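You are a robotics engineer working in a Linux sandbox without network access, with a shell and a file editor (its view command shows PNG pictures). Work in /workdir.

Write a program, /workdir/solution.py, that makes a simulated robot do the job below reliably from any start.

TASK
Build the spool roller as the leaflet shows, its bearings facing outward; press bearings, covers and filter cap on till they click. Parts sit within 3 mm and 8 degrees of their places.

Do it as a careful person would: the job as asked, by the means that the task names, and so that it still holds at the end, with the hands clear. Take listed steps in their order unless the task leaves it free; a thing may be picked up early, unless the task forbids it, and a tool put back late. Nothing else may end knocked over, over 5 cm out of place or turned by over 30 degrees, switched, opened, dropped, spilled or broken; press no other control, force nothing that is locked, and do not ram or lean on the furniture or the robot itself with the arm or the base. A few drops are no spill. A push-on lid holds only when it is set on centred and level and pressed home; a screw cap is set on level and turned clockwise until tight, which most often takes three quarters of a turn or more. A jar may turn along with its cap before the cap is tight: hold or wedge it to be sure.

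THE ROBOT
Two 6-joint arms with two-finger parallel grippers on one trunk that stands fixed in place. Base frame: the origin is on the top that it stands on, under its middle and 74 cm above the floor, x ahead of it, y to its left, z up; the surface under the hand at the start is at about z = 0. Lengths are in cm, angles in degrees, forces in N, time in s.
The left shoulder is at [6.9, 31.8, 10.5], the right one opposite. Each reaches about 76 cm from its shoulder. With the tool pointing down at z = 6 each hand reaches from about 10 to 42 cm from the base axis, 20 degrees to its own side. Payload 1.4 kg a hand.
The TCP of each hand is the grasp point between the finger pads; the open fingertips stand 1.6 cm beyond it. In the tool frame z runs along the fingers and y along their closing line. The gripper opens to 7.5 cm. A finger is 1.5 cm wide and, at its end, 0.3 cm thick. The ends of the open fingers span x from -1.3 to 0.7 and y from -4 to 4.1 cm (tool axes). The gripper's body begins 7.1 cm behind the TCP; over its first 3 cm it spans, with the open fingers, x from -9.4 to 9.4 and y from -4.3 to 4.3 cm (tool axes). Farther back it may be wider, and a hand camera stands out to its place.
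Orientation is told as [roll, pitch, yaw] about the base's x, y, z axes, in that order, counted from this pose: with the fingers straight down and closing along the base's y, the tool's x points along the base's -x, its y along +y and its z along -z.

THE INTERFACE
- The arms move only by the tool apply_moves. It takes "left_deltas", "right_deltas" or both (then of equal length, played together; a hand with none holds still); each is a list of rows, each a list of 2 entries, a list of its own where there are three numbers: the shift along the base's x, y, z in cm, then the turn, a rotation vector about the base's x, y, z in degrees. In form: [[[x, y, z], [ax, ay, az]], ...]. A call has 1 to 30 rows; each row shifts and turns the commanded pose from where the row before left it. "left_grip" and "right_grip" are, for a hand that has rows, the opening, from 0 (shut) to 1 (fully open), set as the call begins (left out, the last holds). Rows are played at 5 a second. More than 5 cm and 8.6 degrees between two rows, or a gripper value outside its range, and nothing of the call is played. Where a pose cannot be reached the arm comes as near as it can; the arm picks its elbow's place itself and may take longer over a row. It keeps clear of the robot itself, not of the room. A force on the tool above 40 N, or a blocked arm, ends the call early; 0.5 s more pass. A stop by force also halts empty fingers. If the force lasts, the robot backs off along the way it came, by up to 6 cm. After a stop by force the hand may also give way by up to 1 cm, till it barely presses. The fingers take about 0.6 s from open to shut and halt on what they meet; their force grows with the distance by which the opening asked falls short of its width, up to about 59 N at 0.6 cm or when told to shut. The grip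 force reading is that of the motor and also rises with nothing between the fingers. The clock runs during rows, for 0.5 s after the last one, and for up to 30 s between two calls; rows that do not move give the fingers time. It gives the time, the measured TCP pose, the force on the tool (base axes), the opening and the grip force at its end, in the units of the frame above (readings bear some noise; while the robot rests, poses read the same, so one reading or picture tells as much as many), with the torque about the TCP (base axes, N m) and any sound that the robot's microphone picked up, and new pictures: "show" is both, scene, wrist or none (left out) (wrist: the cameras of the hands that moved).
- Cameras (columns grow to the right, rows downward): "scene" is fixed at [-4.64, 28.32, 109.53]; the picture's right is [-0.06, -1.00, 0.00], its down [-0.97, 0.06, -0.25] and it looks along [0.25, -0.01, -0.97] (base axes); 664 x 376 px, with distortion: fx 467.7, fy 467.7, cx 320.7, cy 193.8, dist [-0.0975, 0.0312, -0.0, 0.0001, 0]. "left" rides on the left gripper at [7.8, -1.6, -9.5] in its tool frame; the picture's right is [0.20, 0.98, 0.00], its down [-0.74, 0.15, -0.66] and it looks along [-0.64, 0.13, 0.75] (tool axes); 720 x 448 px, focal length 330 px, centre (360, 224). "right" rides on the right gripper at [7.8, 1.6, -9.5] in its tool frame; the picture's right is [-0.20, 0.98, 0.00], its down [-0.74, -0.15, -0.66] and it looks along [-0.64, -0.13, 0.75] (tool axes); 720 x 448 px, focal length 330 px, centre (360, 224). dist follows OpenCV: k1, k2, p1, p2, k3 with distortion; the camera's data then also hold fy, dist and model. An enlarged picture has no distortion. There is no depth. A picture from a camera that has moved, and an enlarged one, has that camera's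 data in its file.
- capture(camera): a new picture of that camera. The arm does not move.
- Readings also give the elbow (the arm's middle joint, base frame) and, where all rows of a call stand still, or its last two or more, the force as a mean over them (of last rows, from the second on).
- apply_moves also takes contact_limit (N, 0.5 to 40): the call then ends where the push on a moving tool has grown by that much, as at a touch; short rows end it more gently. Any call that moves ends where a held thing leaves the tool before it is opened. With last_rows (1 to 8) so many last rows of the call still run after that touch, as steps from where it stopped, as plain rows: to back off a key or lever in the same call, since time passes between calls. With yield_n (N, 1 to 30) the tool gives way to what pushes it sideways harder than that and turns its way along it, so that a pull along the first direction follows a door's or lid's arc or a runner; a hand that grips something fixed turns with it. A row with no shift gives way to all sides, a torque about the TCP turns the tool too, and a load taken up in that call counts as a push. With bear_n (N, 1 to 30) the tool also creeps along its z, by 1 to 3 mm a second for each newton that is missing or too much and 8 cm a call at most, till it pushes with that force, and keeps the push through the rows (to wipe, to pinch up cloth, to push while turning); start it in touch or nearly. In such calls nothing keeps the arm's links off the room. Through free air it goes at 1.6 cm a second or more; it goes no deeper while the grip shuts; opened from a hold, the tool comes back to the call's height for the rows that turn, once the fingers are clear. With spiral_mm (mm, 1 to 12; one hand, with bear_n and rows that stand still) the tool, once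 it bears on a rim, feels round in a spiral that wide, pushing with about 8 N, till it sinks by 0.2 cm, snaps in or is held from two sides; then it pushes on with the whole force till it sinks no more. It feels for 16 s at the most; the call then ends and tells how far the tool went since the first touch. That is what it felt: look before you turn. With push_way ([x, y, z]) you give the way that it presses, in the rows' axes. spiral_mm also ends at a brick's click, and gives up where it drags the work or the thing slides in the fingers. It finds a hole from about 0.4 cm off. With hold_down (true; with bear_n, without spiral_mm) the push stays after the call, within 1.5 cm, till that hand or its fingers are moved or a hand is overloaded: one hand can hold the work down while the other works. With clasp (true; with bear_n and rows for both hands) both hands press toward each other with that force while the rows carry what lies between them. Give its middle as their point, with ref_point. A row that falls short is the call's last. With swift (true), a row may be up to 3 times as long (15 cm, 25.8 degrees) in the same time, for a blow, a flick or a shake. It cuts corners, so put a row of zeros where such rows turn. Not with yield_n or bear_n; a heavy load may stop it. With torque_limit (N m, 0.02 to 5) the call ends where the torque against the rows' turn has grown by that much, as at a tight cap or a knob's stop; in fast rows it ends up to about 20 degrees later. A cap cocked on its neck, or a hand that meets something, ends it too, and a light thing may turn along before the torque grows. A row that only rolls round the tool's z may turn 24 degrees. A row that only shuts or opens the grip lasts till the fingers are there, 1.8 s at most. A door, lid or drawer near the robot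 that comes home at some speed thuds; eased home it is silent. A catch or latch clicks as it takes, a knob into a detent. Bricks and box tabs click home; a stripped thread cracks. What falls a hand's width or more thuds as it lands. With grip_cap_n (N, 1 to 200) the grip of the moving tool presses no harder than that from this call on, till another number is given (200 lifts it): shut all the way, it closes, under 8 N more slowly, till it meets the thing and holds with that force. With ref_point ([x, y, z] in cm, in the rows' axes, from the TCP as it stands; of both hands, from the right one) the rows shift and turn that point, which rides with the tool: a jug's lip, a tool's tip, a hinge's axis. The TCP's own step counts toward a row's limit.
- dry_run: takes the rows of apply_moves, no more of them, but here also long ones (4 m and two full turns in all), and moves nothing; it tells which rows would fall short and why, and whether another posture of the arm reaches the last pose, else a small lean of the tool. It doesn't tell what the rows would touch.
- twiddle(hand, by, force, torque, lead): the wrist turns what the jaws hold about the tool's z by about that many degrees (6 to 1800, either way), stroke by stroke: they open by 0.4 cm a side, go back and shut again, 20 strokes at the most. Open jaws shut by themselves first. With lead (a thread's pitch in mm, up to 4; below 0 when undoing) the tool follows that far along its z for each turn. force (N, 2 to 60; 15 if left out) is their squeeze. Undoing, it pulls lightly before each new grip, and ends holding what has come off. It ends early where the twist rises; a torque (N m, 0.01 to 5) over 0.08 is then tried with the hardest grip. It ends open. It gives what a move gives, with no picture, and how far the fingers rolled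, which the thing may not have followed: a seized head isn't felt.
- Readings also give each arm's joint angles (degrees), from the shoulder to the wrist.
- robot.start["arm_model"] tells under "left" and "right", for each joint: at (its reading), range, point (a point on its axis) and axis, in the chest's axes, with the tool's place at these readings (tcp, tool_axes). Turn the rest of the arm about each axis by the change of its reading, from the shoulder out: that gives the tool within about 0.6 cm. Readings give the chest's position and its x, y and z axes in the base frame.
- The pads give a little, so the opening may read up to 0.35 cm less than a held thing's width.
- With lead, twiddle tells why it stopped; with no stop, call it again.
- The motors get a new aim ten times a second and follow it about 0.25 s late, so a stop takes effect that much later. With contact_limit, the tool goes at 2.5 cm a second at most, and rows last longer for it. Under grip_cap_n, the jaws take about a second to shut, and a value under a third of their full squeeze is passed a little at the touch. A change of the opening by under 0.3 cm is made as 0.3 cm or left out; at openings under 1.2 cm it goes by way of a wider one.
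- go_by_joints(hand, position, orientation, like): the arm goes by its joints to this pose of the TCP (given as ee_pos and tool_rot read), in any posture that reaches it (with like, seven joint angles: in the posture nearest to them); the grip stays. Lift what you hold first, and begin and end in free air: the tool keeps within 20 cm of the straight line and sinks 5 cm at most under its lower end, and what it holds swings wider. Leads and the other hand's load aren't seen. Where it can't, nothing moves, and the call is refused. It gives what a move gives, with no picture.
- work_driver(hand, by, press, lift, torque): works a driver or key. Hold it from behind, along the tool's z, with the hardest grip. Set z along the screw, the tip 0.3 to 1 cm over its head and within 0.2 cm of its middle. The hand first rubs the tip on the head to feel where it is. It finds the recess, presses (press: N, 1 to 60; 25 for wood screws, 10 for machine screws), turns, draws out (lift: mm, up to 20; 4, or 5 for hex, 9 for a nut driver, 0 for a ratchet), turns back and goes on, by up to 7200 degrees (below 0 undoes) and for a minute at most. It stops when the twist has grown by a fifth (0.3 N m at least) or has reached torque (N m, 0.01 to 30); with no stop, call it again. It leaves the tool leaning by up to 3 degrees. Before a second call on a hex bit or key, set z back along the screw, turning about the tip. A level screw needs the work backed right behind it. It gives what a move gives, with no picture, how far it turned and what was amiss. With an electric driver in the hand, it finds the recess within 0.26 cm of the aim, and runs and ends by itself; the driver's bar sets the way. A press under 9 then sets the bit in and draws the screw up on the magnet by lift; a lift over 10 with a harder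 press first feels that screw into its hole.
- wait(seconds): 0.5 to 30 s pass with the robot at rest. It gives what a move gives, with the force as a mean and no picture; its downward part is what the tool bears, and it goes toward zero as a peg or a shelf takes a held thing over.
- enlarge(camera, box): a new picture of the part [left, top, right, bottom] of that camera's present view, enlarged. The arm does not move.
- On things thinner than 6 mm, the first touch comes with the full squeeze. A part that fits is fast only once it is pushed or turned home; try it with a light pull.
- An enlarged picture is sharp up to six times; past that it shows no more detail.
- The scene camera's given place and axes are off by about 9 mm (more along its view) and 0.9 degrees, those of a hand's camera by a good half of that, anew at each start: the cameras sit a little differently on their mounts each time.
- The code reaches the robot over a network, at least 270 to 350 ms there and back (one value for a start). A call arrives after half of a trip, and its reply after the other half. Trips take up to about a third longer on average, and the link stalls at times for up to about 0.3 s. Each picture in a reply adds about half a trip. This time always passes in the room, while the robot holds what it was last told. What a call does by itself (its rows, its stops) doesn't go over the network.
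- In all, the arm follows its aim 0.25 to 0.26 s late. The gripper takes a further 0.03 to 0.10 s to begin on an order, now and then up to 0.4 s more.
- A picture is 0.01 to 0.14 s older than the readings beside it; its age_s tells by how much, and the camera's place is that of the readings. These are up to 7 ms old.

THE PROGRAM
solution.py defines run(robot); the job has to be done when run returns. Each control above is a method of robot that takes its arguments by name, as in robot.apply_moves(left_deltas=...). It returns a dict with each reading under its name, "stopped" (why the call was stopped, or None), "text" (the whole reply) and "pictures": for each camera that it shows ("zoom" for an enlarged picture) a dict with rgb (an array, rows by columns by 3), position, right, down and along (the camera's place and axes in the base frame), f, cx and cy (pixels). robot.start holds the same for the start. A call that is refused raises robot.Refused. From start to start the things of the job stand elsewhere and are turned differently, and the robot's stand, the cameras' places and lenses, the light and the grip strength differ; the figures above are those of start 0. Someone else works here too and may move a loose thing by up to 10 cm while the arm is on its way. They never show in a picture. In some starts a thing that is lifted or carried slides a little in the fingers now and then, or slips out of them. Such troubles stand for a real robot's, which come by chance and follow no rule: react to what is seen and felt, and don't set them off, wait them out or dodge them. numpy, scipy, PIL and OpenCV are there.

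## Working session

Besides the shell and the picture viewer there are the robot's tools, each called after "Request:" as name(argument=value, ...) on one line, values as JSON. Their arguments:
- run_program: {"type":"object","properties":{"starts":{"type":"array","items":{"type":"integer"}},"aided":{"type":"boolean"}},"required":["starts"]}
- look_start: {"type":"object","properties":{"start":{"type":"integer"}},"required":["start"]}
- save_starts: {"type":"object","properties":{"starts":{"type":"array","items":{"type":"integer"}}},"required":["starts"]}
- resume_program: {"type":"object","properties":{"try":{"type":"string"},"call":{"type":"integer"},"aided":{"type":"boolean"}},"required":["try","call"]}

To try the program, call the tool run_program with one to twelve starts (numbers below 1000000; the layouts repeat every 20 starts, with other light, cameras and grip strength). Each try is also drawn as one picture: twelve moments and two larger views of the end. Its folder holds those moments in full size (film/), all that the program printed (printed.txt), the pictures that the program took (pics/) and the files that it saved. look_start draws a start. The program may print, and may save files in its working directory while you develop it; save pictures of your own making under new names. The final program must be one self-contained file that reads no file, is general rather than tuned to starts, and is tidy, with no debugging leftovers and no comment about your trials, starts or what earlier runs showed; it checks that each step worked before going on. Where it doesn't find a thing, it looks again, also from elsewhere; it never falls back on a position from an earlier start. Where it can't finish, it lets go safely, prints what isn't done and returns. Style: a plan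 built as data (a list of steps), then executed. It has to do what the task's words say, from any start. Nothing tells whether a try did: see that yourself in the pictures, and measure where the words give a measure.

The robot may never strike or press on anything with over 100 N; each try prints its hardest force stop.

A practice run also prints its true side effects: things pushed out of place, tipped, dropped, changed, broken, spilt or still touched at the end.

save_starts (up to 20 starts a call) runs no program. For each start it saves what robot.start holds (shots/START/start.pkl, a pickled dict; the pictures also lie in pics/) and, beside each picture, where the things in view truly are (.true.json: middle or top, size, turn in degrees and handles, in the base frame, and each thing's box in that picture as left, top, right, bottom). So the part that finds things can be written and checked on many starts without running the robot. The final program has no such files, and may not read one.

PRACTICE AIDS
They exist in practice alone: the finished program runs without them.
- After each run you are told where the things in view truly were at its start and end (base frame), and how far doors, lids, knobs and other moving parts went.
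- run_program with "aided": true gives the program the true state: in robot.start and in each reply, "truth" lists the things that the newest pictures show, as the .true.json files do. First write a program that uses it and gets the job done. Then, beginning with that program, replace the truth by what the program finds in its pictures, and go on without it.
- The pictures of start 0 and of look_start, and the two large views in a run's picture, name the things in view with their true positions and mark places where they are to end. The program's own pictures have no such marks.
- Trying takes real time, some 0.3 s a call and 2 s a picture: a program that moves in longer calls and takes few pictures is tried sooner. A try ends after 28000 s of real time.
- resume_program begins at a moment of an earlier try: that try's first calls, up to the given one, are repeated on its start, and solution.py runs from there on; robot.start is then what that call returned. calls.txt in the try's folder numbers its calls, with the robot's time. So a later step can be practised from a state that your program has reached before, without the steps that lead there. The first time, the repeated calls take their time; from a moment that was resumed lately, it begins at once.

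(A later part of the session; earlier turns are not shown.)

```bash
cd /workdir; cat src/70_fetch.py
```

```text
# ---------------------------------------------------------------- fetching a part

SPINS = [spin(yaw * Z) for yaw in range(0, 360, 2)]
FLIPS = SPINS + [turned @ spin(180 * X) for turned in SPINS]
# The turns that leave a part as it is.
ALIKE = {"cheek": SPINS[:1], "cover": SPINS[::90], "bearing": FLIPS, "plug": FLIPS, "cup": SPINS, "cap": SPINS}


def nearest_alike(kind, where, wanted):
    """Of the poses at which the part looks as it does at `where`, the one turned most like `wanted`."""
    options = where @ np.array(ALIKE[kind])
    return options[(options[:, :3, :3] * wanted[:3, :3]).sum((1, 2)).argmax()]


def sight(hand, thing, slack):
    """Finds anew where a thing is."""
    where, sure = follow(hand.look(thing.outline, 0.5 + 2 * slack[0]), thing.kind, thing.where, slack)
    if sure < SURE:
        raise Setback(f"the {thing.kind} is not where it was")
    thing.where = nearest_alike(thing.kind, where, thing.where)


def held_form(hand):
    """The name and the pose, in tool axes, of the shape that the load has. Felt is squashed between the pads."""
    if hand.load.kind == "plug":
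        return f"plug {np.clip(10 * hand.width + 1.3, 16, 20):.0f} wide", frame(hand.held[:3, 3], Y, hand.held[:3, 2])
    return hand.load.kind, hand.held


def sight_held(hand):
    """Finds how the load sits in the fingers. It can only slide and swing between the pads."""
    thing, (form, at) = hand.load, held_form(hand)
    thing.where = hand.tool @ hand.held
    picture = hand.look(thing.outline, 0.8)
    pads = hand.tool @ frame(Z, Y, (Z - hand.lens.eye[:3, 3]) * [1, 0, 1])     # its z is the way of the view
    where, sure = locate(picture, form, hand.tool @ at, (0.15, 0.04, 0, 1, 0, 1), pads)
    for swing in (0, 0, -15, 15, -35, 35):
        if sure < 0.55:
            guess = pads @ spin(swing * Y) @ inv(pads) @ hand.tool @ at
            slid, surer = locate(picture, form, guess, (0.4, 0.04, 0.3, 1, 8, 1), pads)
            if surer > sure + 0.08:
                where, sure = slid, surer
    if sure < 0.13:
        raise Setback(f"the {thing.kind} does not show in the {hand.side} hand")
    thing.where = nearest_alike(thing.kind, where, thing.where)
    hand.held = inv(hand.tool) @ thing.where


def sight_offered(hand, thing, slack):
    """Finds anew where the thing is that the other hand holds out. Each camera shows the other's fingers."""
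    giver = hand.other
    anchor, middle = giver.tool @ giver.held, apply(thing.where @ inv(giver.held), TIP)
    picture = hand.look(np.r_[thing.outline, [middle]], 2.5 + 2 * slack[0])
    tips = apply(anchor @ inv(thing.where), [middle, apply(hand.tool, TIP), apply(hand.tool, -2 * Z)])
    back = LookBack(giver.look(tips, 2 + 2 * slack[0]).behind([(SHAPES[thing.kind], anchor)]), anchor,
                    fingers_shape(hand.width), hand.tool)
    form, at = held_form(giver)
    both = [(SHAPES[form], inv(giver.held) @ at), (fingers_shape(giver.width), inv(giver.held))]
    results = []
    for guess in [thing.where] + other_guesses(picture, both, thing.where, 4 * slack[0], 8):
        if len(results) < 3 or max(result.match for result in results) < 0.78:
            results.append(fit(picture, both, guess, slack, back=back))
    where, match, _ = max(results, key=lambda one: one.match - 0.03 * size(one.where[:3, 3] - thing.place) / slack[0])
    if match < 0.6:
        raise Setback(f"the {hand.side} camera does not show the {thing.kind} in the other hand")
    thing.where = where


def take(hand, thing, number, sighting):
    """Brings the open fingers round the thing, steering by the camera, and shuts them."""
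    grasp = GRASPS[thing.kind][number]
    hand.bench.failed[thing.kind, hand.side, number] += 1
    hand.travel(backed(thing.where @ grasp.tool, BACK_OFF), grasp.gap)
    sighting(hand, thing, (1.2, 5))
    for distance, tolerance in ((2.2, np.full(3, 0.4)), (0, np.array([0.2, 0.25, 0.12]))):
        hand.way_back = [backed(thing.where @ grasp.tool, BACK_OFF)]
        for _ in range(3):
            hand.settle(backed(thing.where @ grasp.tool, distance), 0.7 * tolerance)
            sighting(hand, thing, (tolerance[0], 3))
            miss = step_between(pose(), inv(hand.tool) @ backed(thing.where @ grasp.tool, distance))
            if size(miss[:3] / tolerance) < 1 and size(miss[3:]) < 5:
                break
        if size(miss[:3] / tolerance) > 2.5:
            raise Setback(f"the {hand.side} hand does not get to the {thing.kind}")
    hand.grip(0, FITS[thing.kind].squeeze)
    if not max(0.15, grasp.width - 0.5) < hand.width < grasp.width + 0.25:
        hand.grip(grasp.gap)
        raise Setback(f"the fingers did not close on the {thing.kind} as they should")
    if hand.other.load:
        with suppress(Setback):
            sighting(hand, thing, (0.2, 2))
    slip = step_between(inv(grasp.tool), inv(hand.tool) @ thing.where) * [1, 0, 1, 0, 1, 0]
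    hand.load, hand.held, hand.grasp = thing, nudged(inv(grasp.tool), slip), number
    hand.way_back, hand.trusts_hold = [], True
    hand.bench.failed[thing.kind, hand.side, number] -= 1


def let_go(hand, opening):
    hand.load, hand.way_back = None, [backed(hand.aim, BACK_OFF)]
    hand.grip(opening)
    hand.back_out()


def pick_up(hand, thing, number):
    hand.other.park()
    take(hand, thing, number, sight)
    hand.bench.loose.remove(thing)
    hand.glide(pose(BACK_OFF * Z) @ hand.aim, 1)
    sight_held(hand)


def hand_over(giver, number):
    taker, thing = giver.other, giver.load
    giving, taking = GRASPS[thing.kind][giver.grasp], GRASPS[thing.kind][number]
    grasps = {giver.side: giving._replace(tool=inv(giver.held)), taker.side: taking}
    meeting, cost = find_meeting(thing.kind, grasps, giver.bench.boxes())
    if cost == np.inf:
        raise Setback("there is no room to change hands")
    taker.park()
    giver.travel(meeting @ inv(giver.held))
    sight_held(giver)
    take(taker, thing, number, sight_offered)
    let_go(giver, giving.gap)
    giver.park()
    sight_held(taker)


def set_down(hand):
    """Lays the load on a free patch of the bench."""
    thing, bench = hand.load, hand.bench
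    hand.other.park()
    spots = np.array([(x, y, 1, 0) for x in (13, 15, 17) for y in range(-6, 15, 2)], float)
    spot = spots[np.minimum(gap_to_boxes(spots, bench.boxes()[1:]), 9).argmax(), :2]
    tool = pointing_down((*spot, 0), -80 * SIDE[hand.side])
    tool[2, 3] = 3 - carried(tool, hand.balls())[:, 2].min()
    hand.travel(tool)
    hand.glide(pose(-5 * Z) @ hand.aim, 0.2, contact_limit=5)
    thing.where = hand.tool @ hand.held
    bench.loose.append(thing)
    let_go(hand, hand.width + 1.2)


def check_hold(hand):
    """A load that cannot be made out in the fingers is laid down, to be picked up afresh."""
    try:
        sight_held(hand)
    except Setback:
        set_down(hand)
        raise


def vantage(hand, place):
    """The cost and the pose of the hand's best view of this place, just ahead of its fingers."""
    room, options = hand.room(hand.bench.boxes(), alone=True), [(np.inf, None)]
    outward = turn(heading(place - shoulder(hand.side)) * Z)
    for lean in (0, 12, 25, 40, -15, -30):
        for roll in (0, -45, 45, -90, 90):
            tool = backed(pose(place, outward @ turn(-lean * Y)) @ pointing_down((0, 0, 0), roll), 9)
            joints = joints_for(hand.side, tool)
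            if joint_room(joints).min() > 3 and room(joints) > 1:
                options.append((abs(lean) / 5 + abs(roll) / 45 + 3 * max(0, 3.5 - room(joints))
                                + 1.5 * RANDOM.random() + 2 * (hand.side == "left"), tool))
    return min(options, key=lambda option: option[0])


def examine(bench, thing):
    """Has a close look where the thing is believed to be. Gives what it finds of that kind, with its exact pose."""
    place = thing.place * [1, 1, 0] + 2 * Z
    _, tool, hand = min(((*vantage(hand, place), hand) for hand in bench.hands.values()), key=lambda view: view[0])
    if tool is not None:
        hand.other.park()
        hand.travel(tool, 1.5)
    bench.loose.remove(thing)
    seen = bench.scan(hand) if tool is not None else []
    for new in sorted(seen, key=lambda new: size(new.place - place)):
        if new.kind == thing.kind and size(new.place - place) < 5:
            picture = hand.look(new.outline, 1.2)
            results = [identify(picture, new.kind, patch, at, 2) for patch, at in patches(picture, new.kind)
                       if size(at - new.place) < 3.5] + [locate(picture, new.kind, new.where, (0.4, 8))]
            new.where, new.sure = max(results, key=lambda result: result[1])
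            if new.sure > 0.4:
                return new
            bench.loose.remove(new)
    bench.vain_looks.append(thing)
    return None


def find(bench, kind):
    """A loose thing of this kind, first of all one that lies where the hands meet.
    If none is where it was seen, the hands look round for it."""
    def promise(thing):
        return thing.sure - 0.15 * sum(old.kind == kind and size(old.place - thing.place) < 3
                                       for old in bench.vain_looks)

    def rank(thing):
        return min(promise(thing), 0.6) - 0.001 * size(thing.place[:2] - MEETING_SPOT)

    for _ in bench.look_round():
        for _ in range(6):
            known = [thing for thing in bench.loose if thing.kind == kind and promise(thing) > SURE]
            thing = known and examine(bench, max(known, key=rank))
            if thing:
                return thing
    raise DeadEnd(f"no {kind} is to be seen")


def reach_cost(side, tool):
    """What it costs to come down to this pose of the tool and to leave it again."""
    lean = angle(tool[:3, 2], -Z)
    room = joint_room(joints_for(side, np.array([tool, backed(tool, BACK_OFF), pose(BACK_OFF * Z) @ tool]))).min()
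    return lean / 3 + max(0, 15 - room) if lean < 52 and room > 3 else np.inf


def picks_for(bench, thing):
    """The holds with which the thing can be picked up, each with its cost."""
    picks, boxes = [], bench.boxes(thing)[1:]
    for side in SIDE:
        for number, grasp in enumerate(GRASPS[thing.kind]):
            tool = thing.where @ grasp.tool
            if reach_cost(side, tool) < np.inf:
                balls = arm_balls(side, joints_for(side, tool), hand_balls(grasp.gap))
                gap, to_firm = (gap_to_boxes(balls, boxes[first:]).min() for first in (0, len(bench.clothes)))
                to_bench = (balls[:, 2] - balls[:, 3]).min() - thing.outline[:, 2].min()
                if to_firm > -0.2 and to_bench > -0.3 and own_gap(balls) > -1:
                    tight = 3 * max(0, 3 - gap) + 40 * max(0, 0.5 - gap) + 8 * max(0, 3 - own_gap(balls))
                    picks.append((grasp.cost + reach_cost(side, tool) + tight, (side, number)))
    return picks


def shove(bench, thing):
    """Pushes a thing that cannot be gripped toward free room. A long one is pushed by an end, which turns it."""
    options, others, own = [], bench.boxes(thing)[1:], boxes_of(thing.kind, thing.where)
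    for hand in 200 * list(bench.hands.values()):
        way = turn(RANDOM.uniform(0, 360) * Z) @ X
        spot = apply(thing.where, RANDOM.choice((-4, 4)) * X * (thing.kind in ("cheek", "cover")))
        tool = pointing_down((*spot[:2], thing.outline[:, 2].min() + 0.4), RANDOM.uniform(0, 360)) @ pose(-TIP)
        tools = np.array([pose(far * way) @ tool for far in (-3.5, 0, 3)])
        if max(reach_cost(hand.side, tool) for tool in tools) < 5:
            gap = min(gap_to_boxes(carried(tools, hand_balls(0.3)), others).min(),
                      gap_to_boxes(carried(tools[0], hand_balls(0.3)), own).min())
            after = pose(4 * way) @ thing.where
            room = gap_to_boxes(carried(after, balls_of(thing.kind)), others).min()
            gain = min(room, 6) + min(after[0, 3], 16) + size(np.cross(way, spot - thing.place)) + RANDOM.random()
            options += [(5 * min(gap, 0.8) + gain, hand, tools)] * int(gap > 0.1)
    if not options or thing.sure < 0.5:
        bench.vain_looks.append(thing)
        return
    (_, hand, tools), before = max(options, key=lambda option: option[0]), thing.place
    hand.other.park()
    hand.travel(backed(tools[0], BACK_OFF), 0.3)
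    sight(hand, thing, (1.2, 5))
    first, _, last = pose(thing.place - before) @ tools
    hand.way_back = [backed(first, BACK_OFF)]
    hand.settle(first, 0.15)
    hand.glide(pose((last - first)[:3, 3]) @ hand.aim, 0.4, contact_limit=8)
    hand.way_back = [backed(hand.aim, BACK_OFF)]
    hand.back_out()


def mounting(bench, step, grasp):
    """The cost and the pose of the left hand's best way to hold a part at its seat with this grasp.
    A cover hides the pins from a camera on its outer side."""
    blind = step.kind == "cover" and (grasp.tool @ bench.hands["left"].lens.eye)[2, 3] > 0
    turns = ALIKE[step.kind][::len(ALIKE[step.kind]) // 90 and 15 or 1]
    tools = [bench.base @ step.seat @ turned @ grasp.tool for turned in turns]
    options = [(reach_cost("left", tool) + abs(joints_for("left", tool)[5]) / 20 + 20 * blind, tool) for tool in tools
               if angle(tool[:3, 2], -bench.base[:3, 2]) < 5 and grasp.name != "wing"]
    return min(options, key=lambda option: np.nan_to_num(option[0], nan=np.inf), default=(np.inf, None))


def sits_well(hand):
    """Whether the load is still held as its grasp has it, so that the fingers won't be in the way."""
    slip = step_between(inv(GRASPS[hand.load.kind][hand.grasp].tool), hand.held)
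    deeper = {"bearing": 0.19, "cup": 0.4, "plug": 0.6}.get(hand.load.kind, 0.9)
    return hand.trusts_hold and slip[2] > -deeper and abs(slip[0]) < 1.5 and size(slip[3:]) < 25


def fetch(bench, step):
    """Gets a part into the left hand, held so that it can be put in."""
    grasps, route = GRASPS[step.kind], []

    @lru_cache(None)
    def mounting_cost(side, number):
        return mounting(bench, step, grasps[number])[0] if side == "left" else np.inf

    def toll(hold):
        return sum(count * (8 + 4 * (number == hold[1])) for (kind, side, number), count in bench.failed.items()
                   if kind == step.kind and side == hold[0] and grasps[number].name == grasps[hold[1]].name)

    def ready(holds):
        return mounting_cost(*holds[-1]) if len(holds) > bool(holder) else np.inf

    def upright(holds):
        return 0 if len(holds) > 1 and angle(grasps[holds[-1][1]].tool[:3, 2], -Z) < 5 else np.inf

    for _ in range(4):
        holder = next((hand for hand in bench.hands.values() if hand.load), None)
        if holder:
            if not route:
                check_hold(holder)
            if mounting_cost(holder.side, holder.grasp) < np.inf and sits_well(holder):
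                return
            thing, starts = holder.load, [(0, (holder.side, holder.grasp))]
        else:
            thing = find(bench, step.kind)
            starts = [(cost, hold) for cost, hold in picks_for(bench, thing) if bench.failed[(step.kind, *hold)] < 2]
        if not starts:
            bench.failed.clear()
            shove(bench, thing)
            raise Setback(f"the {step.kind} could not be gripped as it lay")
        boxes = bench.boxes(thing)
        route = (plan_route(step.kind, starts, toll, ready, boxes)
                 or plan_route(step.kind, starts, toll, upright, boxes) or [min(starts)[1]])
        if not holder:
            pick_up(bench.hands[route[0][0]], thing, route[0][1])
        for side, number in route[1:]:
            hand_over(bench.hands[OTHER[side]], number)
        if ready(route) == np.inf:
            set_down(bench.hands[route[-1][0]])
    raise Setback(f"the {step.kind} does not come to sit well in the fingers")
```

```bash
cd /workdir; cat src/40_arm.py src/50_hand.py
```

```text
# ---------------------------------------------------------------- the arms and the room they need

SIDE = {"left": 1, "right": -1}
OTHER = {"left": "right", "right": "left"}
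JOINT_LOW, JOINT_HIGH = np.array([-148, -88, 2, -88, 2, -118]), np.array([173, 118, 175, 88, 178, 118])
UPPER_ARM, FOREARM, WRIST_DROP = 26.4, np.array([24.5, 0, 6]), 7.395
WRIST = np.array([-4.4, 0, -16.64])     # in tool axes


def shoulder(side):
    return np.array([6, 30 * SIDE[side], 10.5])


def joints_for(side, tool):
    """The six joint angles for a pose of the tool, or for each of many. NaN where it is out of reach."""
    sign, axes = SIDE[side], tool[..., :3, :3]
    x, y, z = np.moveaxis(tool[..., :3, 3] + axes @ WRIST - shoulder(side), -1, 0)
    swing = np.arctan2(y, x)
    cos, sin = np.cos(swing)[..., None], np.sin(swing)[..., None]
    outward, sideways = cos * axes[..., 0, :] + sin * axes[..., 1, :], cos * axes[..., 1, :] - sin * axes[..., 0, :]
    pitch = np.arctan2(-outward[..., 2], -axes[..., 2, 2])
    bend, roll = np.arcsin(np.clip(sideways[..., 2], -1, 1)), np.arctan2(-sideways[..., 0], sideways[..., 1])
    out, up = np.hypot(x, y) - 2 + WRIST_DROP * np.sin(pitch), z + WRIST_DROP * np.cos(pitch)
    forearm = size(FOREARM)
    with np.errstate(invalid="ignore"):
        fold = np.arccos((out ** 2 + up ** 2 - UPPER_ARM ** 2 - forearm ** 2) / (2 * UPPER_ARM * forearm))
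    lift = np.arctan2(out, up) - np.arctan2(forearm * np.sin(fold), UPPER_ARM + forearm * np.cos(fold))
    fold = fold + np.arctan2(FOREARM[2], FOREARM[0])
    return np.degrees(np.stack([-sign * swing, lift, fold, pitch + np.pi - lift - fold,
                                np.pi / 2 + sign * bend, sign * roll], -1))


def joint_room(joints):
    """How far each joint is from its nearer stop."""
    return np.nan_to_num(np.minimum(joints - JOINT_LOW, JOINT_HIGH - joints), nan=-99.0)


def links_for(side, joints):
    """The poses of the upper arm, the forearm, the wrist link and the tool."""
    sign = SIDE[side]
    upper = pose(shoulder(side), turn(-sign * joints[0] * Z)) @ pose(2 * X, turn(joints[1] * Y))
    fore = upper @ pose(UPPER_ARM * Z, turn((joints[2] - 90) * Y))
    wrist = fore @ pose(FOREARM, turn((joints[3] - 90) * Y))
    rolled = pose(-WRIST_DROP * Z, turn(sign * (joints[4] - 90) * X) @ turn(sign * joints[5] * Z) @ turn(180 * Y))
    return upper, fore, wrist, wrist @ rolled @ pose(-WRIST)


def chain(first, last, count):
    """A row of balls; a ball is x, y, z and radius."""
    return np.linspace(first, last, count)


def carried(where, balls):
    """The balls at a pose, or at each of many poses in turn."""
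    places = balls[:, :3] @ np.swapaxes(where[..., :3, :3], -1, -2) + where[..., None, :3, 3]
    return np.c_[places.reshape(-1, 3), np.resize(balls[:, 3], places.size // 3)]


LINK_BALLS = [chain((0, 0, 0, 5), (0, 0, UPPER_ARM, 5), 6),
              chain((5, 0, 6, 4), (*FOREARM, 4), 6),
              np.array([(4, 0, -2, 3), (4, 0, -WRIST_DROP, 3.4), (7.5, 0, -WRIST_DROP, 3.4)])]


@lru_cache(None)
def hand_balls(opening):
    """Balls that fill the fingers, the gripper's body and the camera, in tool axes, with room for a lean."""
    fingers, z = [], TIP[2] - 0.15
    while z > -7.5:
        front, back, inner, outer = (np.interp(z, FINGER[:, 0], column) for column in FINGER.T[1:])
        r, back = (outer - inner) / 2, min(back, np.interp(z, (-6.2, 0), (-9.6, 0)))
        count = int((front - back) / (2 * r)) + 1
        fingers += [chain((back + r, side * (opening / 2 + inner + r), z, r),
                          (front - r, side * (opening / 2 + inner + r), z, r), count) for side in (1, -1)]
        z -= 1.7 * r
    body = [chain((-8, y, -8.6, 1.8), (-0.6, y, -8.6, 1.8), 4) for y in (-3, 0, 3)]
    motors = [chain((-4.4, 0, -11, 3.4), (-4.4, 0, -17.5, 3.4), 3), [(-8, 0, -11.5, 2.4)]]
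    camera = [chain((9, -1.6, -11.2, 1.9), (9, 1.6, -11.2, 1.9), 2), chain((0, 0, -13, 1), (6.5, 0, -12, 1.8), 4)]
    balls = np.concatenate(fingers + body + motors + camera)
    balls[:, 3] += 0.03 * size(balls[:, :3] - TIP)
    return balls


def arm_balls(side, joints, hand):
    """All balls of an arm at these angles; `hand` holds those that ride with the tool."""
    return np.concatenate([carried(link, balls) for link, balls in zip(links_for(side, joints), LINK_BALLS + [hand])])


def gap_between(balls, others):
    return (cdist(balls[:, :3], others[:, :3]) - balls[:, 3:] - others[:, 3]).min()


def own_gap(balls):
    """The gap between an arm's hand and its upper arm."""
    return gap_between(balls[sum(map(len, LINK_BALLS)):], balls[:4])


Box = namedtuple("Box", "where half corner")     # its upright edges are rounded by `corner`


def gap_to_boxes(balls, boxes):
    """For each ball, the gap to the nearest box."""
    where, half, corner = (np.array(column) for column in zip(*boxes))
    beyond = np.abs((balls[None, :, :3] - where[:, None, :3, 3]) @ where[:, :3, :3]) - half[:, None]
    x, y, z = beyond[..., 0] + corner[:, None], beyond[..., 1] + corner[:, None], beyond[..., 2]

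    def joined(a, b):
        return np.hypot(np.maximum(a, 0), np.maximum(b, 0)) + np.minimum(np.maximum(a, b), 0)

    return joined(joined(x, y) - corner[:, None], z).min(0) - balls[:, 3]


def boxes_of(kind, where):
    boxes = []
    for piece in SHAPES[kind].pieces:
        low, high = piece.min(0), piece.max(0)
        half = (high - low) / 2
        is_round = abs(half[0] - half[1]) < 0.01
        boxes.append(Box(where @ pose(low + half), half, half[0] * is_round))
    return boxes


@lru_cache(None)
def balls_of(kind):
    """Balls round the edges of a part."""
    ends = SHAPES[kind].ends
    points = np.linspace(ends[:, 0], ends[:, 1], 12).reshape(-1, 3)
    points = points[np.unique(np.rint(points / 1.2), axis=0, return_index=True)[1]]
    return np.c_[points, np.full(len(points), 0.2)]


BENCH = Box(pose((30, 0, -10)), (99, 150, 11.5), 0)     # as high as the boards on it
CAMERA_STAND = [Box(pose((0, 0, 0)), (5.5, 5.5, 11), 5.5), Box(pose((-2, 0, 40)), (4, 4, 40), 4)]


def find_way(start, goal, room, wanted):
    """Joint angles to pass through, so that `room(joints)` stays above `wanted`, or grows from a tight end."""
    tight = [min(wanted, room(end) - 0.3) for end in (start, goal)]

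    def is_free(a, b):
        shares = np.linspace(0, 1, int(np.abs(b - a).max() / 4) + 2)
        for share in sorted(shares, key=lambda s: (4 * s + 0.1) % 1):
            at = a + (b - a) * share
            least = min(wanted, *(low + 0.04 * np.abs(at - end).max() for low, end in zip(tight, (start, goal))))
            if room(at) < least:
                return False
        return True

    if is_free(start, goal):
        return [goal]
    trees = [[[start]], [[goal]]]
    for draw in range(400):
        spread = min(1, 0.25 + draw / 60) * np.array([25, 15, 20, 25, 25, 30])
        via = start + (goal - start) * RANDOM.random(6) + RANDOM.normal([0, -5, -5, 0, 0, 0], spread)
        via = np.clip(via, JOINT_LOW + 3, JOINT_HIGH - 3)
        nearest = [min(tree, key=lambda way: size(way[-1] - via) + 25 * len(way)) for tree in trees]
        linked = [room(via) > wanted and is_free(way[-1], via) for way in nearest]
        if all(linked):
            return nearest[0][1:] + [via] + nearest[1][::-1]
        for tree, way, link in zip(trees, nearest, linked):
            tree += [way + [via]] * int(link)
    return None


# ---------------------------------------------------------------- one hand

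class Setback(Exception):
    """Something did not go as it should; the step is tried again."""


class DeadEnd(Exception):
    """The job cannot be finished."""


class Thing:
    def __init__(self, kind, where, sure=1.0):
        self.kind, self.where, self.sure = kind, where, sure

    @property
    def place(self):
        return self.where[:3, 3]

    @property
    def outline(self):
        return apply(self.where, SHAPES[self.kind].corners)


FULL_OPENING = 7.5


def tool_reading(reply, side):
    axes = Rotation.from_euler("xyz", reply[side + "_tool_rot"], degrees=True).as_matrix()
    return pose(reply[side + "_ee_pos"], axes @ turn(180 * Y))


class Hand:
    """An arm with its gripper and camera. `tool` is its pose as read, `aim` as commanded."""

    def __init__(self, bench, side):
        self.bench, self.robot, self.side = bench, bench.robot, side
        self.read(self.robot.start)
        self.aim = self.tool
        self.load, self.held, self.grasp = None, None, None     # a thing, its pose in tool axes, the grasp's number
        self.trusts_hold = True                                 # not after the load has failed to go in
        self.way_back = []                                      # poses that lead out of a tight place, last first
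        shot = self.robot.start["pictures"][side]
        axes = Rotation.from_matrix(np.column_stack([shot["right"], shot["down"], shot["along"]])).as_matrix()
        self.lens = Picture(shot, inv(self.tool) @ pose(shot["position"], axes), wood_tint(shot["rgb"]))

    @property
    def other(self):
        return self.bench.hands[OTHER[self.side]]

    def read(self, reply):
        self.tool, self.width = tool_reading(reply, self.side), reply[self.side + "_grip_width"]

    def balls(self, opening=None):
        balls = hand_balls(round(self.width if opening is None else opening, 1))
        return np.r_[balls, carried(self.held, balls_of(self.load.kind))] if self.load else balls

    def play(self, aims, opening=None, **options):
        """Commands these poses, one a row. A stop that was not asked for is a setback."""
        if opening is not None:
            options[self.side + "_grip"] = float(np.clip(opening / FULL_OPENING, 0, 1))
        for first in range(0, len(aims), 30):
            some = aims[first:first + 30]
            rows = [step_between(a, b).reshape(2, 3).tolist() for a, b in zip([self.aim] + some, some)]
            reply = self.bench.listen(self.robot.apply_moves(**{self.side + "_deltas": rows}, **options))
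            trouble = reply["stopped"] or "out of reach" in reply["text"] and f"the {self.side} hand fell short"
            if "left the tool" in str(trouble):     # if it truly has, the fingers now shut
                still = np.zeros((8, 2, 3)).tolist()
                reply = self.bench.listen(self.robot.apply_moves(left_deltas=still, right_deltas=still))
            self.read(reply)
            self.other.read(reply)
            self.aim = self.tool if trouble else some[-1]
            for hand in (self, self.other):
                if hand.load and hand.width < 0.15:
                    hand.lose_load()
            if trouble and not {"contact_limit", "grip_cap_n"} & set(options):
                raise Setback(trouble)

    def lose_load(self):
        thing, self.load = self.load, None
        thing.where = pose((self.tool @ self.held)[:3, 3] * [1, 1, 0] + Z)
        self.bench.loose.append(thing)
        raise Setback(f"the {thing.kind} slipped out of the {self.side} hand")

    def glide(self, goal, pace=1.5, **options):
        """Goes straight to `goal`, `pace` cm a row."""
        step = step_between(self.aim, goal)
        count = int(max(size(step[:3]) / pace, size(step[3:]) / min(8, 5 * pace))) + 1
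        self.play([nudged(self.aim, step * (k + 1) / count) for k in range(count)] + [goal], **options)

    def settle(self, goal, tolerance=0.1):
        """Goes to `goal` and makes up for what the joints' friction leaves over, but does not force its way.
        The tolerance may differ along the tool's axes."""
        for attempt in range(4):
            miss = step_between(self.tool, goal)
            if size(miss[:3] @ goal[:3, :3] / tolerance) < 1 and size(miss[3:]) < 10 * np.max(tolerance):
                break
            lead = step_between(self.tool, self.aim) * (attempt > 0 or size(miss[:3]) < 0.8)
            self.glide(nudged(goal, lead / max(1, size(lead[:3]) / 0.7)), 1)

    def grip(self, opening, force=200):
        self.play([self.aim] * 2, opening, grip_cap_n=force)

    def room(self, boxes, opening=None, alone=False):
        """A function that gives the least gap round this arm at given joint angles."""
        hand = self.balls(opening)
        other = arm_balls(self.other.side, joints_for(self.other.side, self.other.tool), self.other.balls())

        def gap(joints):
            balls = arm_balls(self.side, joints, hand)
            to_other = np.inf if alone else gap_between(balls, other) - 1
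            return min(gap_to_boxes(balls[2:], boxes).min(), to_other, own_gap(balls))

        return gap

    def travel(self, goal, opening=None):
        """Goes to `goal` round all that is in the way."""
        start, end = joints_for(self.side, self.aim), joints_for(self.side, goal)
        room = self.room(self.bench.boxes(), max(self.width, opening or 0))
        way = find_way(start, end, room, 2.5) if joint_room(end).min() > 0 else None
        if not way:
            raise Setback(f"the {self.side} hand finds no way")
        aims = [self.aim]
        for a, b in zip([start] + way, way):
            for joints in np.linspace(a, b, int(np.abs(b - a).max() * 2) + 2):
                aim = links_for(self.side, joints)[-1]
                step = step_between(aims[-1], aim)
                if size(step[:3]) > 3 or size(step[3:]) > 6.5:
                    aims.append(aim)
        self.play(aims[1:] + [goal] * 2, opening)
        drift = step_between(self.aim, self.tool)
        self.aim = nudged(self.aim, drift * max(0.5, 1 - 0.2 / max(size(drift[:3]), 0.2)))

    def back_out(self):
        while self.way_back:
            self.glide(self.way_back.pop(), 0.8)

    def park(self):
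        """Gets out of the other hand's way."""
        berth = pointing_down((19, 31 * SIDE[self.side] + 4, 14), 0)
        if size(step_between(self.tool, berth)) > 6:
            self.travel(berth)

    def look(self, points=None, margin=0.8):
        """A picture from this hand's camera, enlarged round these points if any are given."""
        if points is None:
            shot = self.bench.listen(self.robot.capture(camera=self.side))["pictures"][self.side]
        else:
            points = apply(inv(self.tool), points)
            pixels, extent = np.clip(self.lens.pixels(points), 0, self.lens.extent), self.lens.extent
            border = 2 * margin * self.lens.focal / size(points - self.lens.eye[:3, 3]).mean()
            half = extent / 2 * np.clip(((np.ptp(pixels, axis=0) + border) / extent).max(), 1 / 6, 1)
            middle = np.clip((pixels.min(0) + pixels.max(0)) / 2, half, extent - half)
            box = np.r_[middle - half, middle + half].round().tolist()
            shot = self.bench.listen(self.robot.enlarge(camera=self.side, box=box))["pictures"]["zoom"]
        return Picture(shot, self.tool @ self.lens.eye, self.lens.tint, [(hand_shape(round(self.width, 1)), self.tool)])

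    def look_past_load(self):
        return self.look().behind([(SHAPES[self.load.kind], self.tool @ self.held)] if self.load else [])

    def find_camera(self):
        """Finds how the camera sits on its mount, from the open fingers in its view."""
        fingers = fingers_shape(self.width)
        picture = self.look(apply(self.tool, fingers.corners), 0.3)
        picture.blockers = []
        seen, match, _ = fit(picture, [(fingers, pose())], self.tool, (0.5, 0.4))
        if match < 0.5:
            raise Setback(f"the {self.side} camera does not show its fingers")
        self.lens.eye = inv(seen) @ picture.eye
```

```bash
cd /workdir; cat src/80_mount.py src/90_run.py src/28_plan.py
```

```text
# ---------------------------------------------------------------- putting a part in its place

STIFFNESS = 7.5     # N for each cm that the command lies beyond what the hand presses on


class Fitter:
    """Does one step of the plan, with the left hand."""

    def __init__(self, bench, step):
        self.bench, self.step, self.hand, self.fit = bench, step, bench.hands["left"], FITS[step.kind]
        self.upright = None            # the hand's pose at the seat
        self.clicks = bench.clicks     # how many were heard before the part went in

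    @property
    def seat(self):
        """The part's place, upright even if its cheek leans."""
        home = self.bench.home_of(self.step)
        return self.bench.base @ frame(home[:3, 3], home[:3, 1], self.step.seat[:3, 2])

    @property
    def outward(self):
        return self.seat[:3, 1 if self.step.kind == "cheek" else 2]

    def tool_for(self, distance):
        """The pose of the hand that has the load this far out from its seat."""
        seat = nearest_alike(self.step.kind, self.seat, self.upright @ self.hand.held)
        return pose(distance * self.outward) @ seat @ inv(self.hand.held)

    def distance(self):
        return ((self.hand.tool @ self.hand.held)[:3, 3] - self.seat[:3, 3]) @ self.outward

    def sight(self, slack=(0.3, 2)):
        """Finds anew where the base is, and all that is on it."""
        bench, before = self.bench, self.seat
        if not bench.find_base(self.hand.look_past_load(), slack):
            bench.base_lost = slack[0] > 1
            raise Setback("the base is not where it was")
        if size((self.seat - before)[:3, 3]) > 5 * slack[0]:
            raise Setback("the base has moved")

    def come_near(self):
        hand, distance = self.hand, self.fit.touch + 1.1
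        hand.other.park()
        for _ in range(3):
            self.upright = mounting(self.bench, self.step, GRASPS[self.step.kind][hand.grasp])[1]
            hand.travel(pose(3.5 * Z) @ self.tool_for(distance))
            self.sight((1.2, 4))
            if size((hand.tool - self.tool_for(distance))[:2, 3]) < 3:
                break
        sight_held(hand)
        if not sits_well(hand):
            raise Setback(f"the {self.step.kind} has slid in the fingers")
        hand.way_back = [pose(3.5 * Z) @ self.tool_for(distance), self.tool_for(distance)]
        hand.glide(pose(2 * Z) @ self.tool_for(distance))
        hand.glide(self.tool_for(distance), 0.7)
        self.sight()

    def line_up(self, offset):
        """Brings the load to just short of where it first touches."""
        hand, distance = self.hand, self.fit.touch + 0.35
        for _ in range(4):
            hand.settle(pose(offset) @ self.tool_for(distance), 0.08)
            self.sight()
            if size(np.cross((hand.tool - self.tool_for(distance))[:3, 3] - offset, self.outward)) < 0.12:
                break

    def is_in(self):
        if self.distance() > self.fit.near + 0.25:
            return False
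        self.sight()
        aside = np.cross((self.hand.tool - self.tool_for(0))[:3, 3], self.outward)
        return self.distance() < self.fit.near and size(aside) < 0.8

    def feel_in(self):
        """Pushes the load lightly toward its seat and circles a little. What the camera tells least well is how far
        away things are, so further tries are spread along its view."""
        hand, outward = self.hand, self.outward
        view = self.seat[:3, 3] - (hand.tool @ hand.lens.eye)[:3, 3]
        across = unit(view - (view @ outward) * outward)
        for offset in (0, 0.25, -0.25, 0.5, -0.5):
            self.line_up(offset * across)
            start = hand.aim
            centre = pose((self.fit.aim - self.distance()) * outward) @ start
            hand.glide(centre, 0.2)
            for radius in (0, 0.25, 0.4):
                if radius:
                    hand.play([nudged(centre, np.r_[radius * turn(a * outward) @ across,
                                                    5 * radius * np.sin(np.radians(2 * a)) * outward])
                               for a in range(0, 390, 30)] + [centre] * 2)
                if self.is_in():
                    return
            hand.glide(start, 0.4)
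            self.sight()
        hand.trusts_hold = False
        raise Setback(f"the {self.step.name} does not go in")

    def release(self):
        hand, step = self.hand, self.step
        where = pose(max(self.distance(), 0) * self.outward) @ self.seat if step.cheek else self.seat
        hand.glide(pose(((hand.tool - hand.aim)[:3, 3] @ self.outward) * self.outward) @ hand.aim)
        self.bench.fitted[step.name] = Thing(step.kind, inv(self.bench.base) @ where)
        let_go(hand, hand.width + (0.5 if step.cheek else 1.2))

    def over(self, height, outward=0.0):
        """The pose of the hand with its finger ends this far over the part's seat and this far outward of it."""
        up = self.bench.base[:3, 2]
        return frame(self.seat[:3, 3] + height * up + outward * self.outward, self.upright[:3, 1], -up) @ pose(-TIP)

    def hover(self, height, outward, yaws, opening):
        """Goes to over the part, in the handiest of these yaws, and looks."""
        hand = self.hand
        hand.other.park()
        for slack in ((1.2, 4), (0.3, 2)):
            tools = [self.bench.base @ pointing_down(self.step.seat[:3, 3] + height * Z, yaw) for yaw in yaws]
            self.upright = min(tools, key=lambda tool: reach_cost("left", tool) - tool[:3, 0] @ self.outward)
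            hand.travel(self.over(height + slack[1], outward), opening)
            self.sight(slack)
        hand.way_back = [self.over(height + 4, outward)]

    def pinch(self, attempt):
        """Squeezes part and cheek together: a cover by its rib, a bearing with a finger's end resting on the pin."""
        hand, is_bearing = self.hand, self.step.kind == "bearing"
        height, outward, width = (0.6, -0.05, 1.33) if is_bearing else (-0.3, -0.15, 2.6)
        self.hover(0.7, outward, (-90, 90), width + 2.1)
        hand.settle(self.over(height, outward), 0.12)
        if is_bearing:
            hand.glide(pose(-0.2 * self.outward) @ hand.aim, opening=width + 0.32)
            hand.glide(backed(hand.aim, -0.6 - 0.2 * (attempt % 3)), 0.2)
        hand.grip(0)
        squeezed = hand.width
        hand.grip(width + 1.5)
        hand.back_out()
        if squeezed < width - 0.4:
            self.lose()

    def push_down(self, force):
        """Presses with the shut fingers on the part's top."""
        hand, height = self.hand, (SHAPES[self.step.kind].corners @ self.step.seat[2, :3]).max()
        self.hover(height, 0, (0,), 0.3)
        hand.settle(self.over(height + 0.9), 0.1)
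        self.sight()
        hand.settle(self.over(height + 0.6), 0.1)
        hand.play([hand.aim] * 20, bear_n=force)
        hand.aim = backed(hand.tool, -force / STIFFNESS)
        hand.back_out()
        hand.aim = hand.tool

    def lose(self):
        thing = self.bench.fitted.pop(self.step.name)
        self.bench.loose.append(Thing(thing.kind, pose(self.seat[:3, 3] * [1, 1, 0] + Z)))
        raise Setback(f"the {self.step.name} has fallen off")

    def press_home(self):
        """Presses till the click is heard."""
        for attempt in range(4):
            if self.bench.clicks == self.clicks and self.step.cheek:
                self.pinch(attempt)
            elif self.bench.clicks == self.clicks:
                self.push_down(30)
        if self.bench.clicks == self.clicks:
            raise Setback(f"the {self.step.name} does not click")
        self.bench.fitted[self.step.name].where = self.bench.home_of(self.step)

    def confirm(self):
        """Looks whether the part stands in its place."""
        bench, thing = self.bench, self.bench.fitted[self.step.name]
        self.sight()
        others = [(shape, bench.base @ at) for shape, at in bench.assembly() if at is not thing.where]
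        picture = self.hand.look(apply(self.seat, SHAPES[thing.kind].corners)).behind(others)
        if fit(picture, [(SHAPES[thing.kind], pose())], bench.base @ thing.where, (0.1, 2)).match < 0.4:
            self.lose()

    def carry_out(self):
        self.bench.seek_base()
        if self.step.name not in self.bench.fitted:
            fetch(self.bench, self.step)
            self.come_near()
            self.clicks = self.bench.clicks
            self.feel_in()
            self.release()
        if self.fit.clicks:
            self.press_home()
        else:
            self.confirm()
        if self.step.kind == "cover":
            Fitter(self.bench, self.step.cheek).push_down(4)


# ---------------------------------------------------------------- the job

TRIES = 14


def recover(bench):
    """Gets both hands into free air."""
    for hand in bench.hands.values():
        with suppress(Setback, bench.robot.Refused):
            hand.back_out()


def persist(bench, action):
    """Does the action, over again after each setback. Tells whether it worked."""
    bench.failed.clear()
    for _ in range(TRIES):
        try:
            action()
            return True
        except (Setback, bench.robot.Refused) as setback:
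            print(f"Setback: {setback}")
            recover(bench)
        except DeadEnd as reason:
            print(f"Giving up: {reason}")
            break
    return False


def stand_clear(bench):
    for hand in bench.hands.values():
        if hand.load:
            set_down(hand)
        hand.park()


def run(robot):
    bench, to_do = Bench(robot), list(PLAN)
    if persist(bench, bench.survey):
        while to_do and persist(bench, Fitter(bench, to_do[0]).carry_out):
            print(f"Done: {to_do.pop(0).name}")
    persist(bench, lambda: stand_clear(bench))
    print("Not done: " + ", ".join(step.name for step in to_do) if to_do else "The spool roller is built.")
# ---------------------------------------------------------------- the plan

# `seat` is the part's place in the base's frame; `cheek` is the step of the cheek whose pins take it, if any.
Step = namedtuple("Step", "name kind seat cheek", defaults=[None])

NEAR = Step("near cheek", "cheek", frame((-SLOT_X, SLOT_Y, 4.28), Z, -X))
FAR = Step("far cheek", "cheek", frame((SLOT_X, SLOT_Y, 4.28), Z, X))
PLAN = [
    NEAR,
    FAR,
    Step("first near bearing", "bearing", NEAR.seat @ pose((PIN_X, 0, 0.7)), NEAR),
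    Step("second near bearing", "bearing", NEAR.seat @ pose((-PIN_X, 0, 0.7)), NEAR),
    Step("near cover", "cover", NEAR.seat @ pose((0, 0, 1.32)), NEAR),
    Step("first far bearing", "bearing", FAR.seat @ pose((-PIN_X, 0, 0.7)), FAR),
    Step("second far bearing", "bearing", FAR.seat @ pose((PIN_X, 0, 0.7)), FAR),
    Step("far cover", "cover", FAR.seat @ pose((0, 0, 1.32)), FAR),
    Step("filter cup", "cup", pose((0, RING_Y, 4.94))),
    Step("felt plug", "plug", pose((0, RING_Y, 6.19))),
    Step("filter cap", "cap", pose((0, RING_Y, 6.86))),
]
STEP_NAMED = {step.name: step for step in PLAN}

# How a part goes in, by its distance from the seat: where it first touches, how far the hand aims,
# and how near it has to be before it is let go. `squeeze` is the grip in N.
Fit = namedtuple("Fit", "touch aim near squeeze clicks")
FITS = {
    "cheek": Fit(1.4, -0.5, 0.35, 40, clicks=False),
    "bearing": Fit(1.35, 0.15, 0.73, 30, clicks=True),
    "cover": Fit(0.6, -0.4, 0.27, 40, clicks=True),
    "cup": Fit(1.0, -0.4, 0.3, 15, clicks=False),
    "plug": Fit(1.35, 0.0, 0.6, 4, clicks=False),
    "cap": Fit(1.6, -0.1, 0.5, 20, clicks=True),
}
```

```bash
cd /workdir; cat src/60_bench.py; cat dev/f.sh dev/tl.sh dev/d.sh; sed -n 1,60p dev/lib.py
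```

```text
# ---------------------------------------------------------------- what lies on the bench

# Where a hand goes to look round: x, y and yaw, at LOOKOUT_HEIGHT.
LOOKOUTS = {"right": [(18, -18, 10), (19, -2, 5)], "left": [(19, 59, 5), (21, 45, 5), (23, 31, 0), (20, 17, -5)]}
MORE_LOOKOUTS = [("right", 13, -6, 70), ("left", 13, 14, -75), ("left", 14, 50, 60), ("left", 29, 52, 30),
                 ("left", 32, 36, 0), ("left", 30, 20, -20), ("right", 30, -8, 30), ("right", 29, -24, 0),
                 ("right", 20, -40, -40), ("left", 23, 36, -100), ("left", 23, 26, 95), ("right", 23, -34, 95)]
LOOKOUT_HEIGHT = 14


def pointing_down(place, yaw):
    return pose(place, turn(yaw * Z) @ turn(180 * Y))


class Bench:
    """Both hands, and all that they have seen."""

    def __init__(self, robot):
        self.robot = robot
        self.hands = {side: Hand(self, side) for side in SIDE}
        self.base, self.base_lost = None, True
        self.loose = []        # things that lie about
        self.fitted = {}       # by their steps' names: things on the base, posed in its frame
        self.paper = {}        # by strips of 4 cm in y: each x at which the leaflet's foot was seen
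        self.clothes = []      # a box for each heap of them
        self.failed = Counter()     # how often each kind of thing was tried in vain with each hold
        self.vain_looks = []        # things that a close look did not bear out
        self.clicks = 0
        self.surveyed = False

    def listen(self, reply):
        self.clicks += sum(str(reply.get("heard")).count(word) for word in ("snap", "click"))
        return reply

    def assembly(self):
        """The shapes of the base and of all that is on it, posed in its frame."""
        return [(SHAPES["base"], pose())] + [(SHAPES[thing.kind], thing.where) for thing in self.fitted.values()]

    def home_of(self, step):
        """A part's place in the base's frame. A cheek has play in its slot, and its pins move with it."""
        return self.fitted[step.cheek.name].where @ inv(step.cheek.seat) @ step.seat if step.cheek else step.seat

    def boxes(self, without=None):
        """All that the arms must keep off: the bench, the clothes, and then the firm things."""
        if not self.surveyed:
            return [BENCH, *CAMERA_STAND, Box(pose((60, 0, 0)), (43, 150, 9), 0)]
        boxes = [BENCH, *self.clothes, *CAMERA_STAND]
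        for strip in self.paper:
            foot = pose((self.leaflet_foot(4 * strip), 4 * strip, 0), turn(20 * Y))
            boxes.append(Box(foot @ pose((10, 0, 10)), (10, 3, 20), 0))
        if self.base is not None:
            boxes += boxes_of("base", self.base)
        for thing in self.fitted.values():
            boxes += boxes_of(thing.kind, self.base @ thing.where)
        return boxes + [box for thing in self.loose if thing is not without
                        for box in boxes_of(thing.kind, thing.where)]

    def leaflet_foot(self, y):
        """How far ahead the bench is free at this y."""
        strip = round(y / 4)
        if strip not in self.paper:
            return 55
        return np.median([x for other, feet in self.paper.items() if abs(other - strip) < 3 for x in feet])

    def note_leaflet(self, picture):
        paper = (picture.paint("paper") > 0.5).astype(np.uint8) * picture.open_view()
        paper = cv2.morphologyEx(paper, cv2.MORPH_OPEN, np.ones((3, 3), np.uint8))
        count, labels, stats, _ = cv2.connectedComponentsWithStats(grown(paper, 2))
        for label in np.flatnonzero(stats[1:, cv2.CC_STAT_AREA] > 2500) + 1:
            rows, columns = np.nonzero(labels == label)
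            places = picture.ground(np.c_[columns, rows], 0)
            nearer = picture.pixels(places - 1.5 * X)[:, None]
            on_bench = np.concatenate([sample(picture.paint("wood") * picture.open_view(), nearer[k:k + 30000])[:, 0]
                                       for k in range(0, len(nearer), 30000)]) > 0.5
            places = places[on_bench & (size(places - picture.eye[:3, 3]) < 55) & (places[:, 0] > 38)]
            strips = np.rint(places[:, 1] / 4).astype(int)
            for strip in np.unique(strips):
                if (strips == strip).sum() > 20:
                    self.paper.setdefault(strip, []).append(np.median(places[strips == strip, 0]))

    def note_clothes(self, picture):
        """Heaps of cloth are taken to be a hand's width high."""
        cloth = (np.maximum(picture.paint("denim"), picture.paint("plug")) > 0.5).astype(np.uint8) * picture.open_view()
        cloth = cv2.morphologyEx(cloth, cv2.MORPH_OPEN, np.ones((9, 9), np.uint8))
        for outline in cv2.findContours(cloth, cv2.RETR_EXTERNAL, cv2.CHAIN_APPROX_NONE)[0]:
            places = picture.ground(outline[:, 0], 3)
            places = places[size(places - picture.eye[:3, 3]) < 55, :2].astype(np.float32)
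            middle, sides, yaw = cv2.minAreaRect(places)
            if min(sides) > 8:
                half = np.array(sides) / 2 - 2.5
                self.clothes.append(Box(pose((*middle, 0), turn(yaw * Z)), (*half, 8), half.min()))

    def fit_assembly(self, picture, guess, slack):
        """Fits the base with all that is on it. The cheeks may lean and rock in their slots."""
        carriers = [None] + [(STEP_NAMED[name].cheek or STEP_NAMED[name]).name for name in self.fitted]
        plays = [Play([k for k, name in enumerate(carriers) if name == cheek.name], apply(cheek.seat, (0, -2.6, 0)),
                      (0, 0.03, 0.12, 3, 3, 0.3)) for cheek in (NEAR, FAR) if cheek.name in self.fitted]
        base, match, parts = fit(picture, self.assembly(), guess, slack, plays)
        in_view = (picture.silhouette(SHAPES["base"], base) * picture.open_view()).sum() > (picture.focal / 4.5) ** 2
        return Fitting(base, match * (in_view and angle(base[:3, 2], Z) < 12 and abs(base[2, 3]) < 4), parts)

    def base_guesses(self, picture):
        """Where else the base may be, the likeliest first."""
        if self.surveyed:
            yield from other_guesses(picture, self.assembly(), self.base, 4, 2)
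        for patch, place in patches(picture, "base"):
            if 5 < place[0] < 48:
                guess = identify(picture, "base", patch, place, 1)[0]
                for flip in (1, -1):
                    yield pose(guess[:3, 3] * [1, 1, 0], turn(heading(flip * guess[:3, 0]) * Z))

    def is_right_way_round(self, picture, fitting):
        """Only the ring tells which way round the base is. Once that is known, it is kept."""
        if self.surveyed:
            return angle(fitting.where[:3, 0], self.base[:3, 0]) < 60
        ring = picture.pixels(apply(fitting.where, lathe([(1.5, RING_TOP)], (0, RING_Y))))
        in_view = ((ring > 0) & (ring < picture.extent)).all() and sample(picture.open_view(), ring).mean() > 0.7
        return in_view and fitting.match > 0.8

    def find_base(self, picture, slack=(1.2, 4)):
        """Finds the base where it was, or else anywhere in the picture. Tells whether it did."""
        best = self.fit_assembly(picture, self.base, slack) if self.surveyed else Fitting(None, 0, [])
        for guess in self.base_guesses(picture) if best.match < 0.74 else []:
            other = self.fit_assembly(picture, guess, (1.2, 4))
            if other.match > max(0.7, best.match + 0.04) and self.is_right_way_round(picture, other):
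                best = other
        if best.match > 0.65:
            self.base = best.where
            for thing, (_, at) in zip(self.fitted.values(), best.parts[1:]):
                thing.where = at
        return best.match > 0.65

    def scan(self, hand):
        """Takes a whole picture, brings what is known up to date with it, and gives the loose things in it."""
        picture = hand.look_past_load()
        if not self.surveyed:
            self.note_leaflet(picture)
            self.note_clothes(picture)
        if self.find_base(picture):
            self.base_lost = False
        picture = picture.behind([(SHAPES[thing.kind], self.base @ thing.where) for thing in self.fitted.values()])
        seen = []
        for kind in {step.kind: 0 for step in PLAN if step.name not in self.fitted}:
            for patch, place in patches(picture, kind):
                if 3 < place[0] < self.leaflet_foot(place[1]) and size(place - picture.eye[:3, 3]) < 45:
                    where, sure = identify(picture, kind, patch, place, 1)
                    if sure > SURE:
                        seen.append(Thing(kind, where, sure))
        fresh = []
        for thing in sorted(seen, key=lambda thing: -thing.sure):
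            if all(size(thing.place[:2] - other.place[:2]) > 1.8 for other in fresh):
                fresh.append(thing)
        self.loose = fresh + [old for old in self.loose if all(
            new.kind != old.kind or size(new.place[:2] - old.place[:2]) > (3.5 if new.kind == "bearing" else 6)
            for new in fresh)]
        return fresh

    def look_round(self):
        """Yields at once, and then after each look from another lookout."""
        yield
        for side, x, y, yaw in [(side, *at) for side in LOOKOUTS for at in LOOKOUTS[side]] + 2 * MORE_LOOKOUTS:
            hand = self.hands[side]
            with suppress(Setback):
                hand.other.park()
                lookout = pointing_down((x, y, LOOKOUT_HEIGHT), yaw + RANDOM.normal(0, 8))
                hand.travel(lookout, None if hand.load else 1.5)
                self.scan(hand)
            yield

    def seek_base(self):
        if all(self.base_lost for _ in self.look_round()):
            raise DeadEnd("the base is nowhere to be seen")

    def survey(self):
        for side, lookouts in LOOKOUTS.items():
            hand = self.hands[side]
            for number, (x, y, yaw) in enumerate(lookouts):
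                hand.travel(pointing_down((x, y, LOOKOUT_HEIGHT), yaw), 1.5 if number else FULL_OPENING)
                if number == 0:
                    hand.find_camera()
                    hand.grip(1.5)
                self.scan(hand)
            hand.park()
        self.seek_base()
        self.surveyed = True


#!/bin/bash
# f.sh RUN [from] [extra pattern]
/workdir/dev/tl.sh $1 "${2:-.}" ${W:-170} | grep -E "^(=====|ROUTE|SETB|SETD|OFF|FEEL|TRUE|[A-Za-z]*Error${3:+|$3})|heard" | sed 's/^ #\([0-9]*\) .* w /#\1 w /'
#!/bin/bash
# tl.sh RUN [from-pattern]
f=$(ls -d /workdir/runs/$1*/ | tail -1)log.txt
sed -n "/${2:-.}/,\$p" $f | sed "s/  */ /g; s/ () {}//; s/{'grip_cap_n': \([0-9]*\)}/cap\1/; s/\[ /[/g; s/ \]/]/g; s/\b0\././g" | cut -c1-${3:-200}
#!/bin/bash
for r in /workdir/runs/$1*; do echo "== ${r##*/}"; grep -E "^(DROPPED|SETBACK|RESULT|SETDOWN|[A-Za-z]*Error)" $r/log.txt | sed 's/SETBACK the [a-z]* slipped out.*/slip/; s/SETBACK //; s/the //g; s/DROPPED //; s/RESULT \(.*\) True/OK \1\n/; s/[][(),]//g' | cut -c1-60 | uniq -c | sed 's/^ *1 //; s/^ *\([0-9]*\) \([a-z]\)/\1x \2/' | tr '\n' '|' | sed 's/||/\n/g; s/|slip//g'; echo; done
import glob,pickle,json,time,sys
for _f in sorted(glob.glob('/workdir/src/[1-9]*.py')): exec(compile(open(_f).read(),_f,'exec'))
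from PIL import Image
np.set_printoptions(precision=2,suppress=True,linewidth=170)
MNT={'left':pose((7.8,-1.61,-9.49),turn((-34.31,-27.95,74.71))),'right':pose((7.79,1.61,-9.5),turn((-29.46,-36.23,96.83)))}
def rd(r,h): return pose(r[h+'_ee_pos'],Rotation.from_euler('xyz',r[h+'_tool_rot'],degrees=True).as_matrix()@np.diag([-1.,1,-1]))
def shot(path):
    j=json.load(open(path+'.json'));j['rgb']=np.array(Image.open(path+'.png').convert('RGB'));return j
def eye_of(j): return pose(j['position'],Rotation.from_matrix(np.column_stack([j['right'],j['down'],j['along']])).as_matrix())
def overlay(pic,items,text='',gamma=.8):
    im=(255*(pic.rgb/255)**gamma).astype(np.uint8)
    for it in items:
        sh=SHAPES[it[0]] if isinstance(it[0],str) else it[0]
        _,px,_,o=pic.marks(sh,it[1],it[2] if len(it)>2 else ())
        for p,k in zip(px,o): cv2.circle(im,tuple((p*16).round().astype(int)),8,(0,0,255) if k else (255,0,255),-1,cv2.LINE_AA,4)
    im=np.ascontiguousarray(im[::-1,::-1]);cv2.putText(im,text,(4,22),0,.7,(0,0,0),4);cv2.putText(im,text,(4,22),0,.7,(255,255,0),2);return im
def sheet(ims,out='/tmp/a.png',cols=2,scale=1):
    ims=[cv2.resize(i,(int(720*scale),int(448*scale)),interpolation=cv2.INTER_AREA) for i in ims]
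    while len(ims)%cols: ims.append(ims[0]*0)
    Image.fromarray(np.vstack([np.hstack(ims[i:i+cols]) for i in range(0,len(ims),cols)])).save(out)
class load:
    def __init__(s,run): s.L=pickle.load(open(glob.glob(f'/workdir/runs/{run}*/log.pkl')[0] if '_' not in run else f'/workdir/runs/{run}/log.pkl','rb'))
    def __len__(s): return len(s.L)
    def __getitem__(s,n):
        e=dict(s.L[n]);e['rgb']=cv2.imdecode(e['png'],1)
        p=Picture(e,e['eye'],e['tint'],[(hand_shape(round(e['width'],1)),e['tool'])]);p.e=e;return p
def truth(s):
    T={}
    for f in glob.glob(f'/workdir/shots/{s%20}/pics/*.true.json'):
        for t in json.load(open(f))['things']: T[(t['name'],tuple(np.round(t['centre'])))]=t
    return list(T.values())
import io,base64,zlib
def bench_at(run,n):
    class U(pickle.Unpickler):
        def persistent_load(s,k): return None if k in('robot','none') else globals()[k]
    return U(io.BytesIO(zlib.decompress(base64.b64decode(pickle.load(open(f'/workdir/runs/{run}/check.pkl','rb'))[n])))).load()
```

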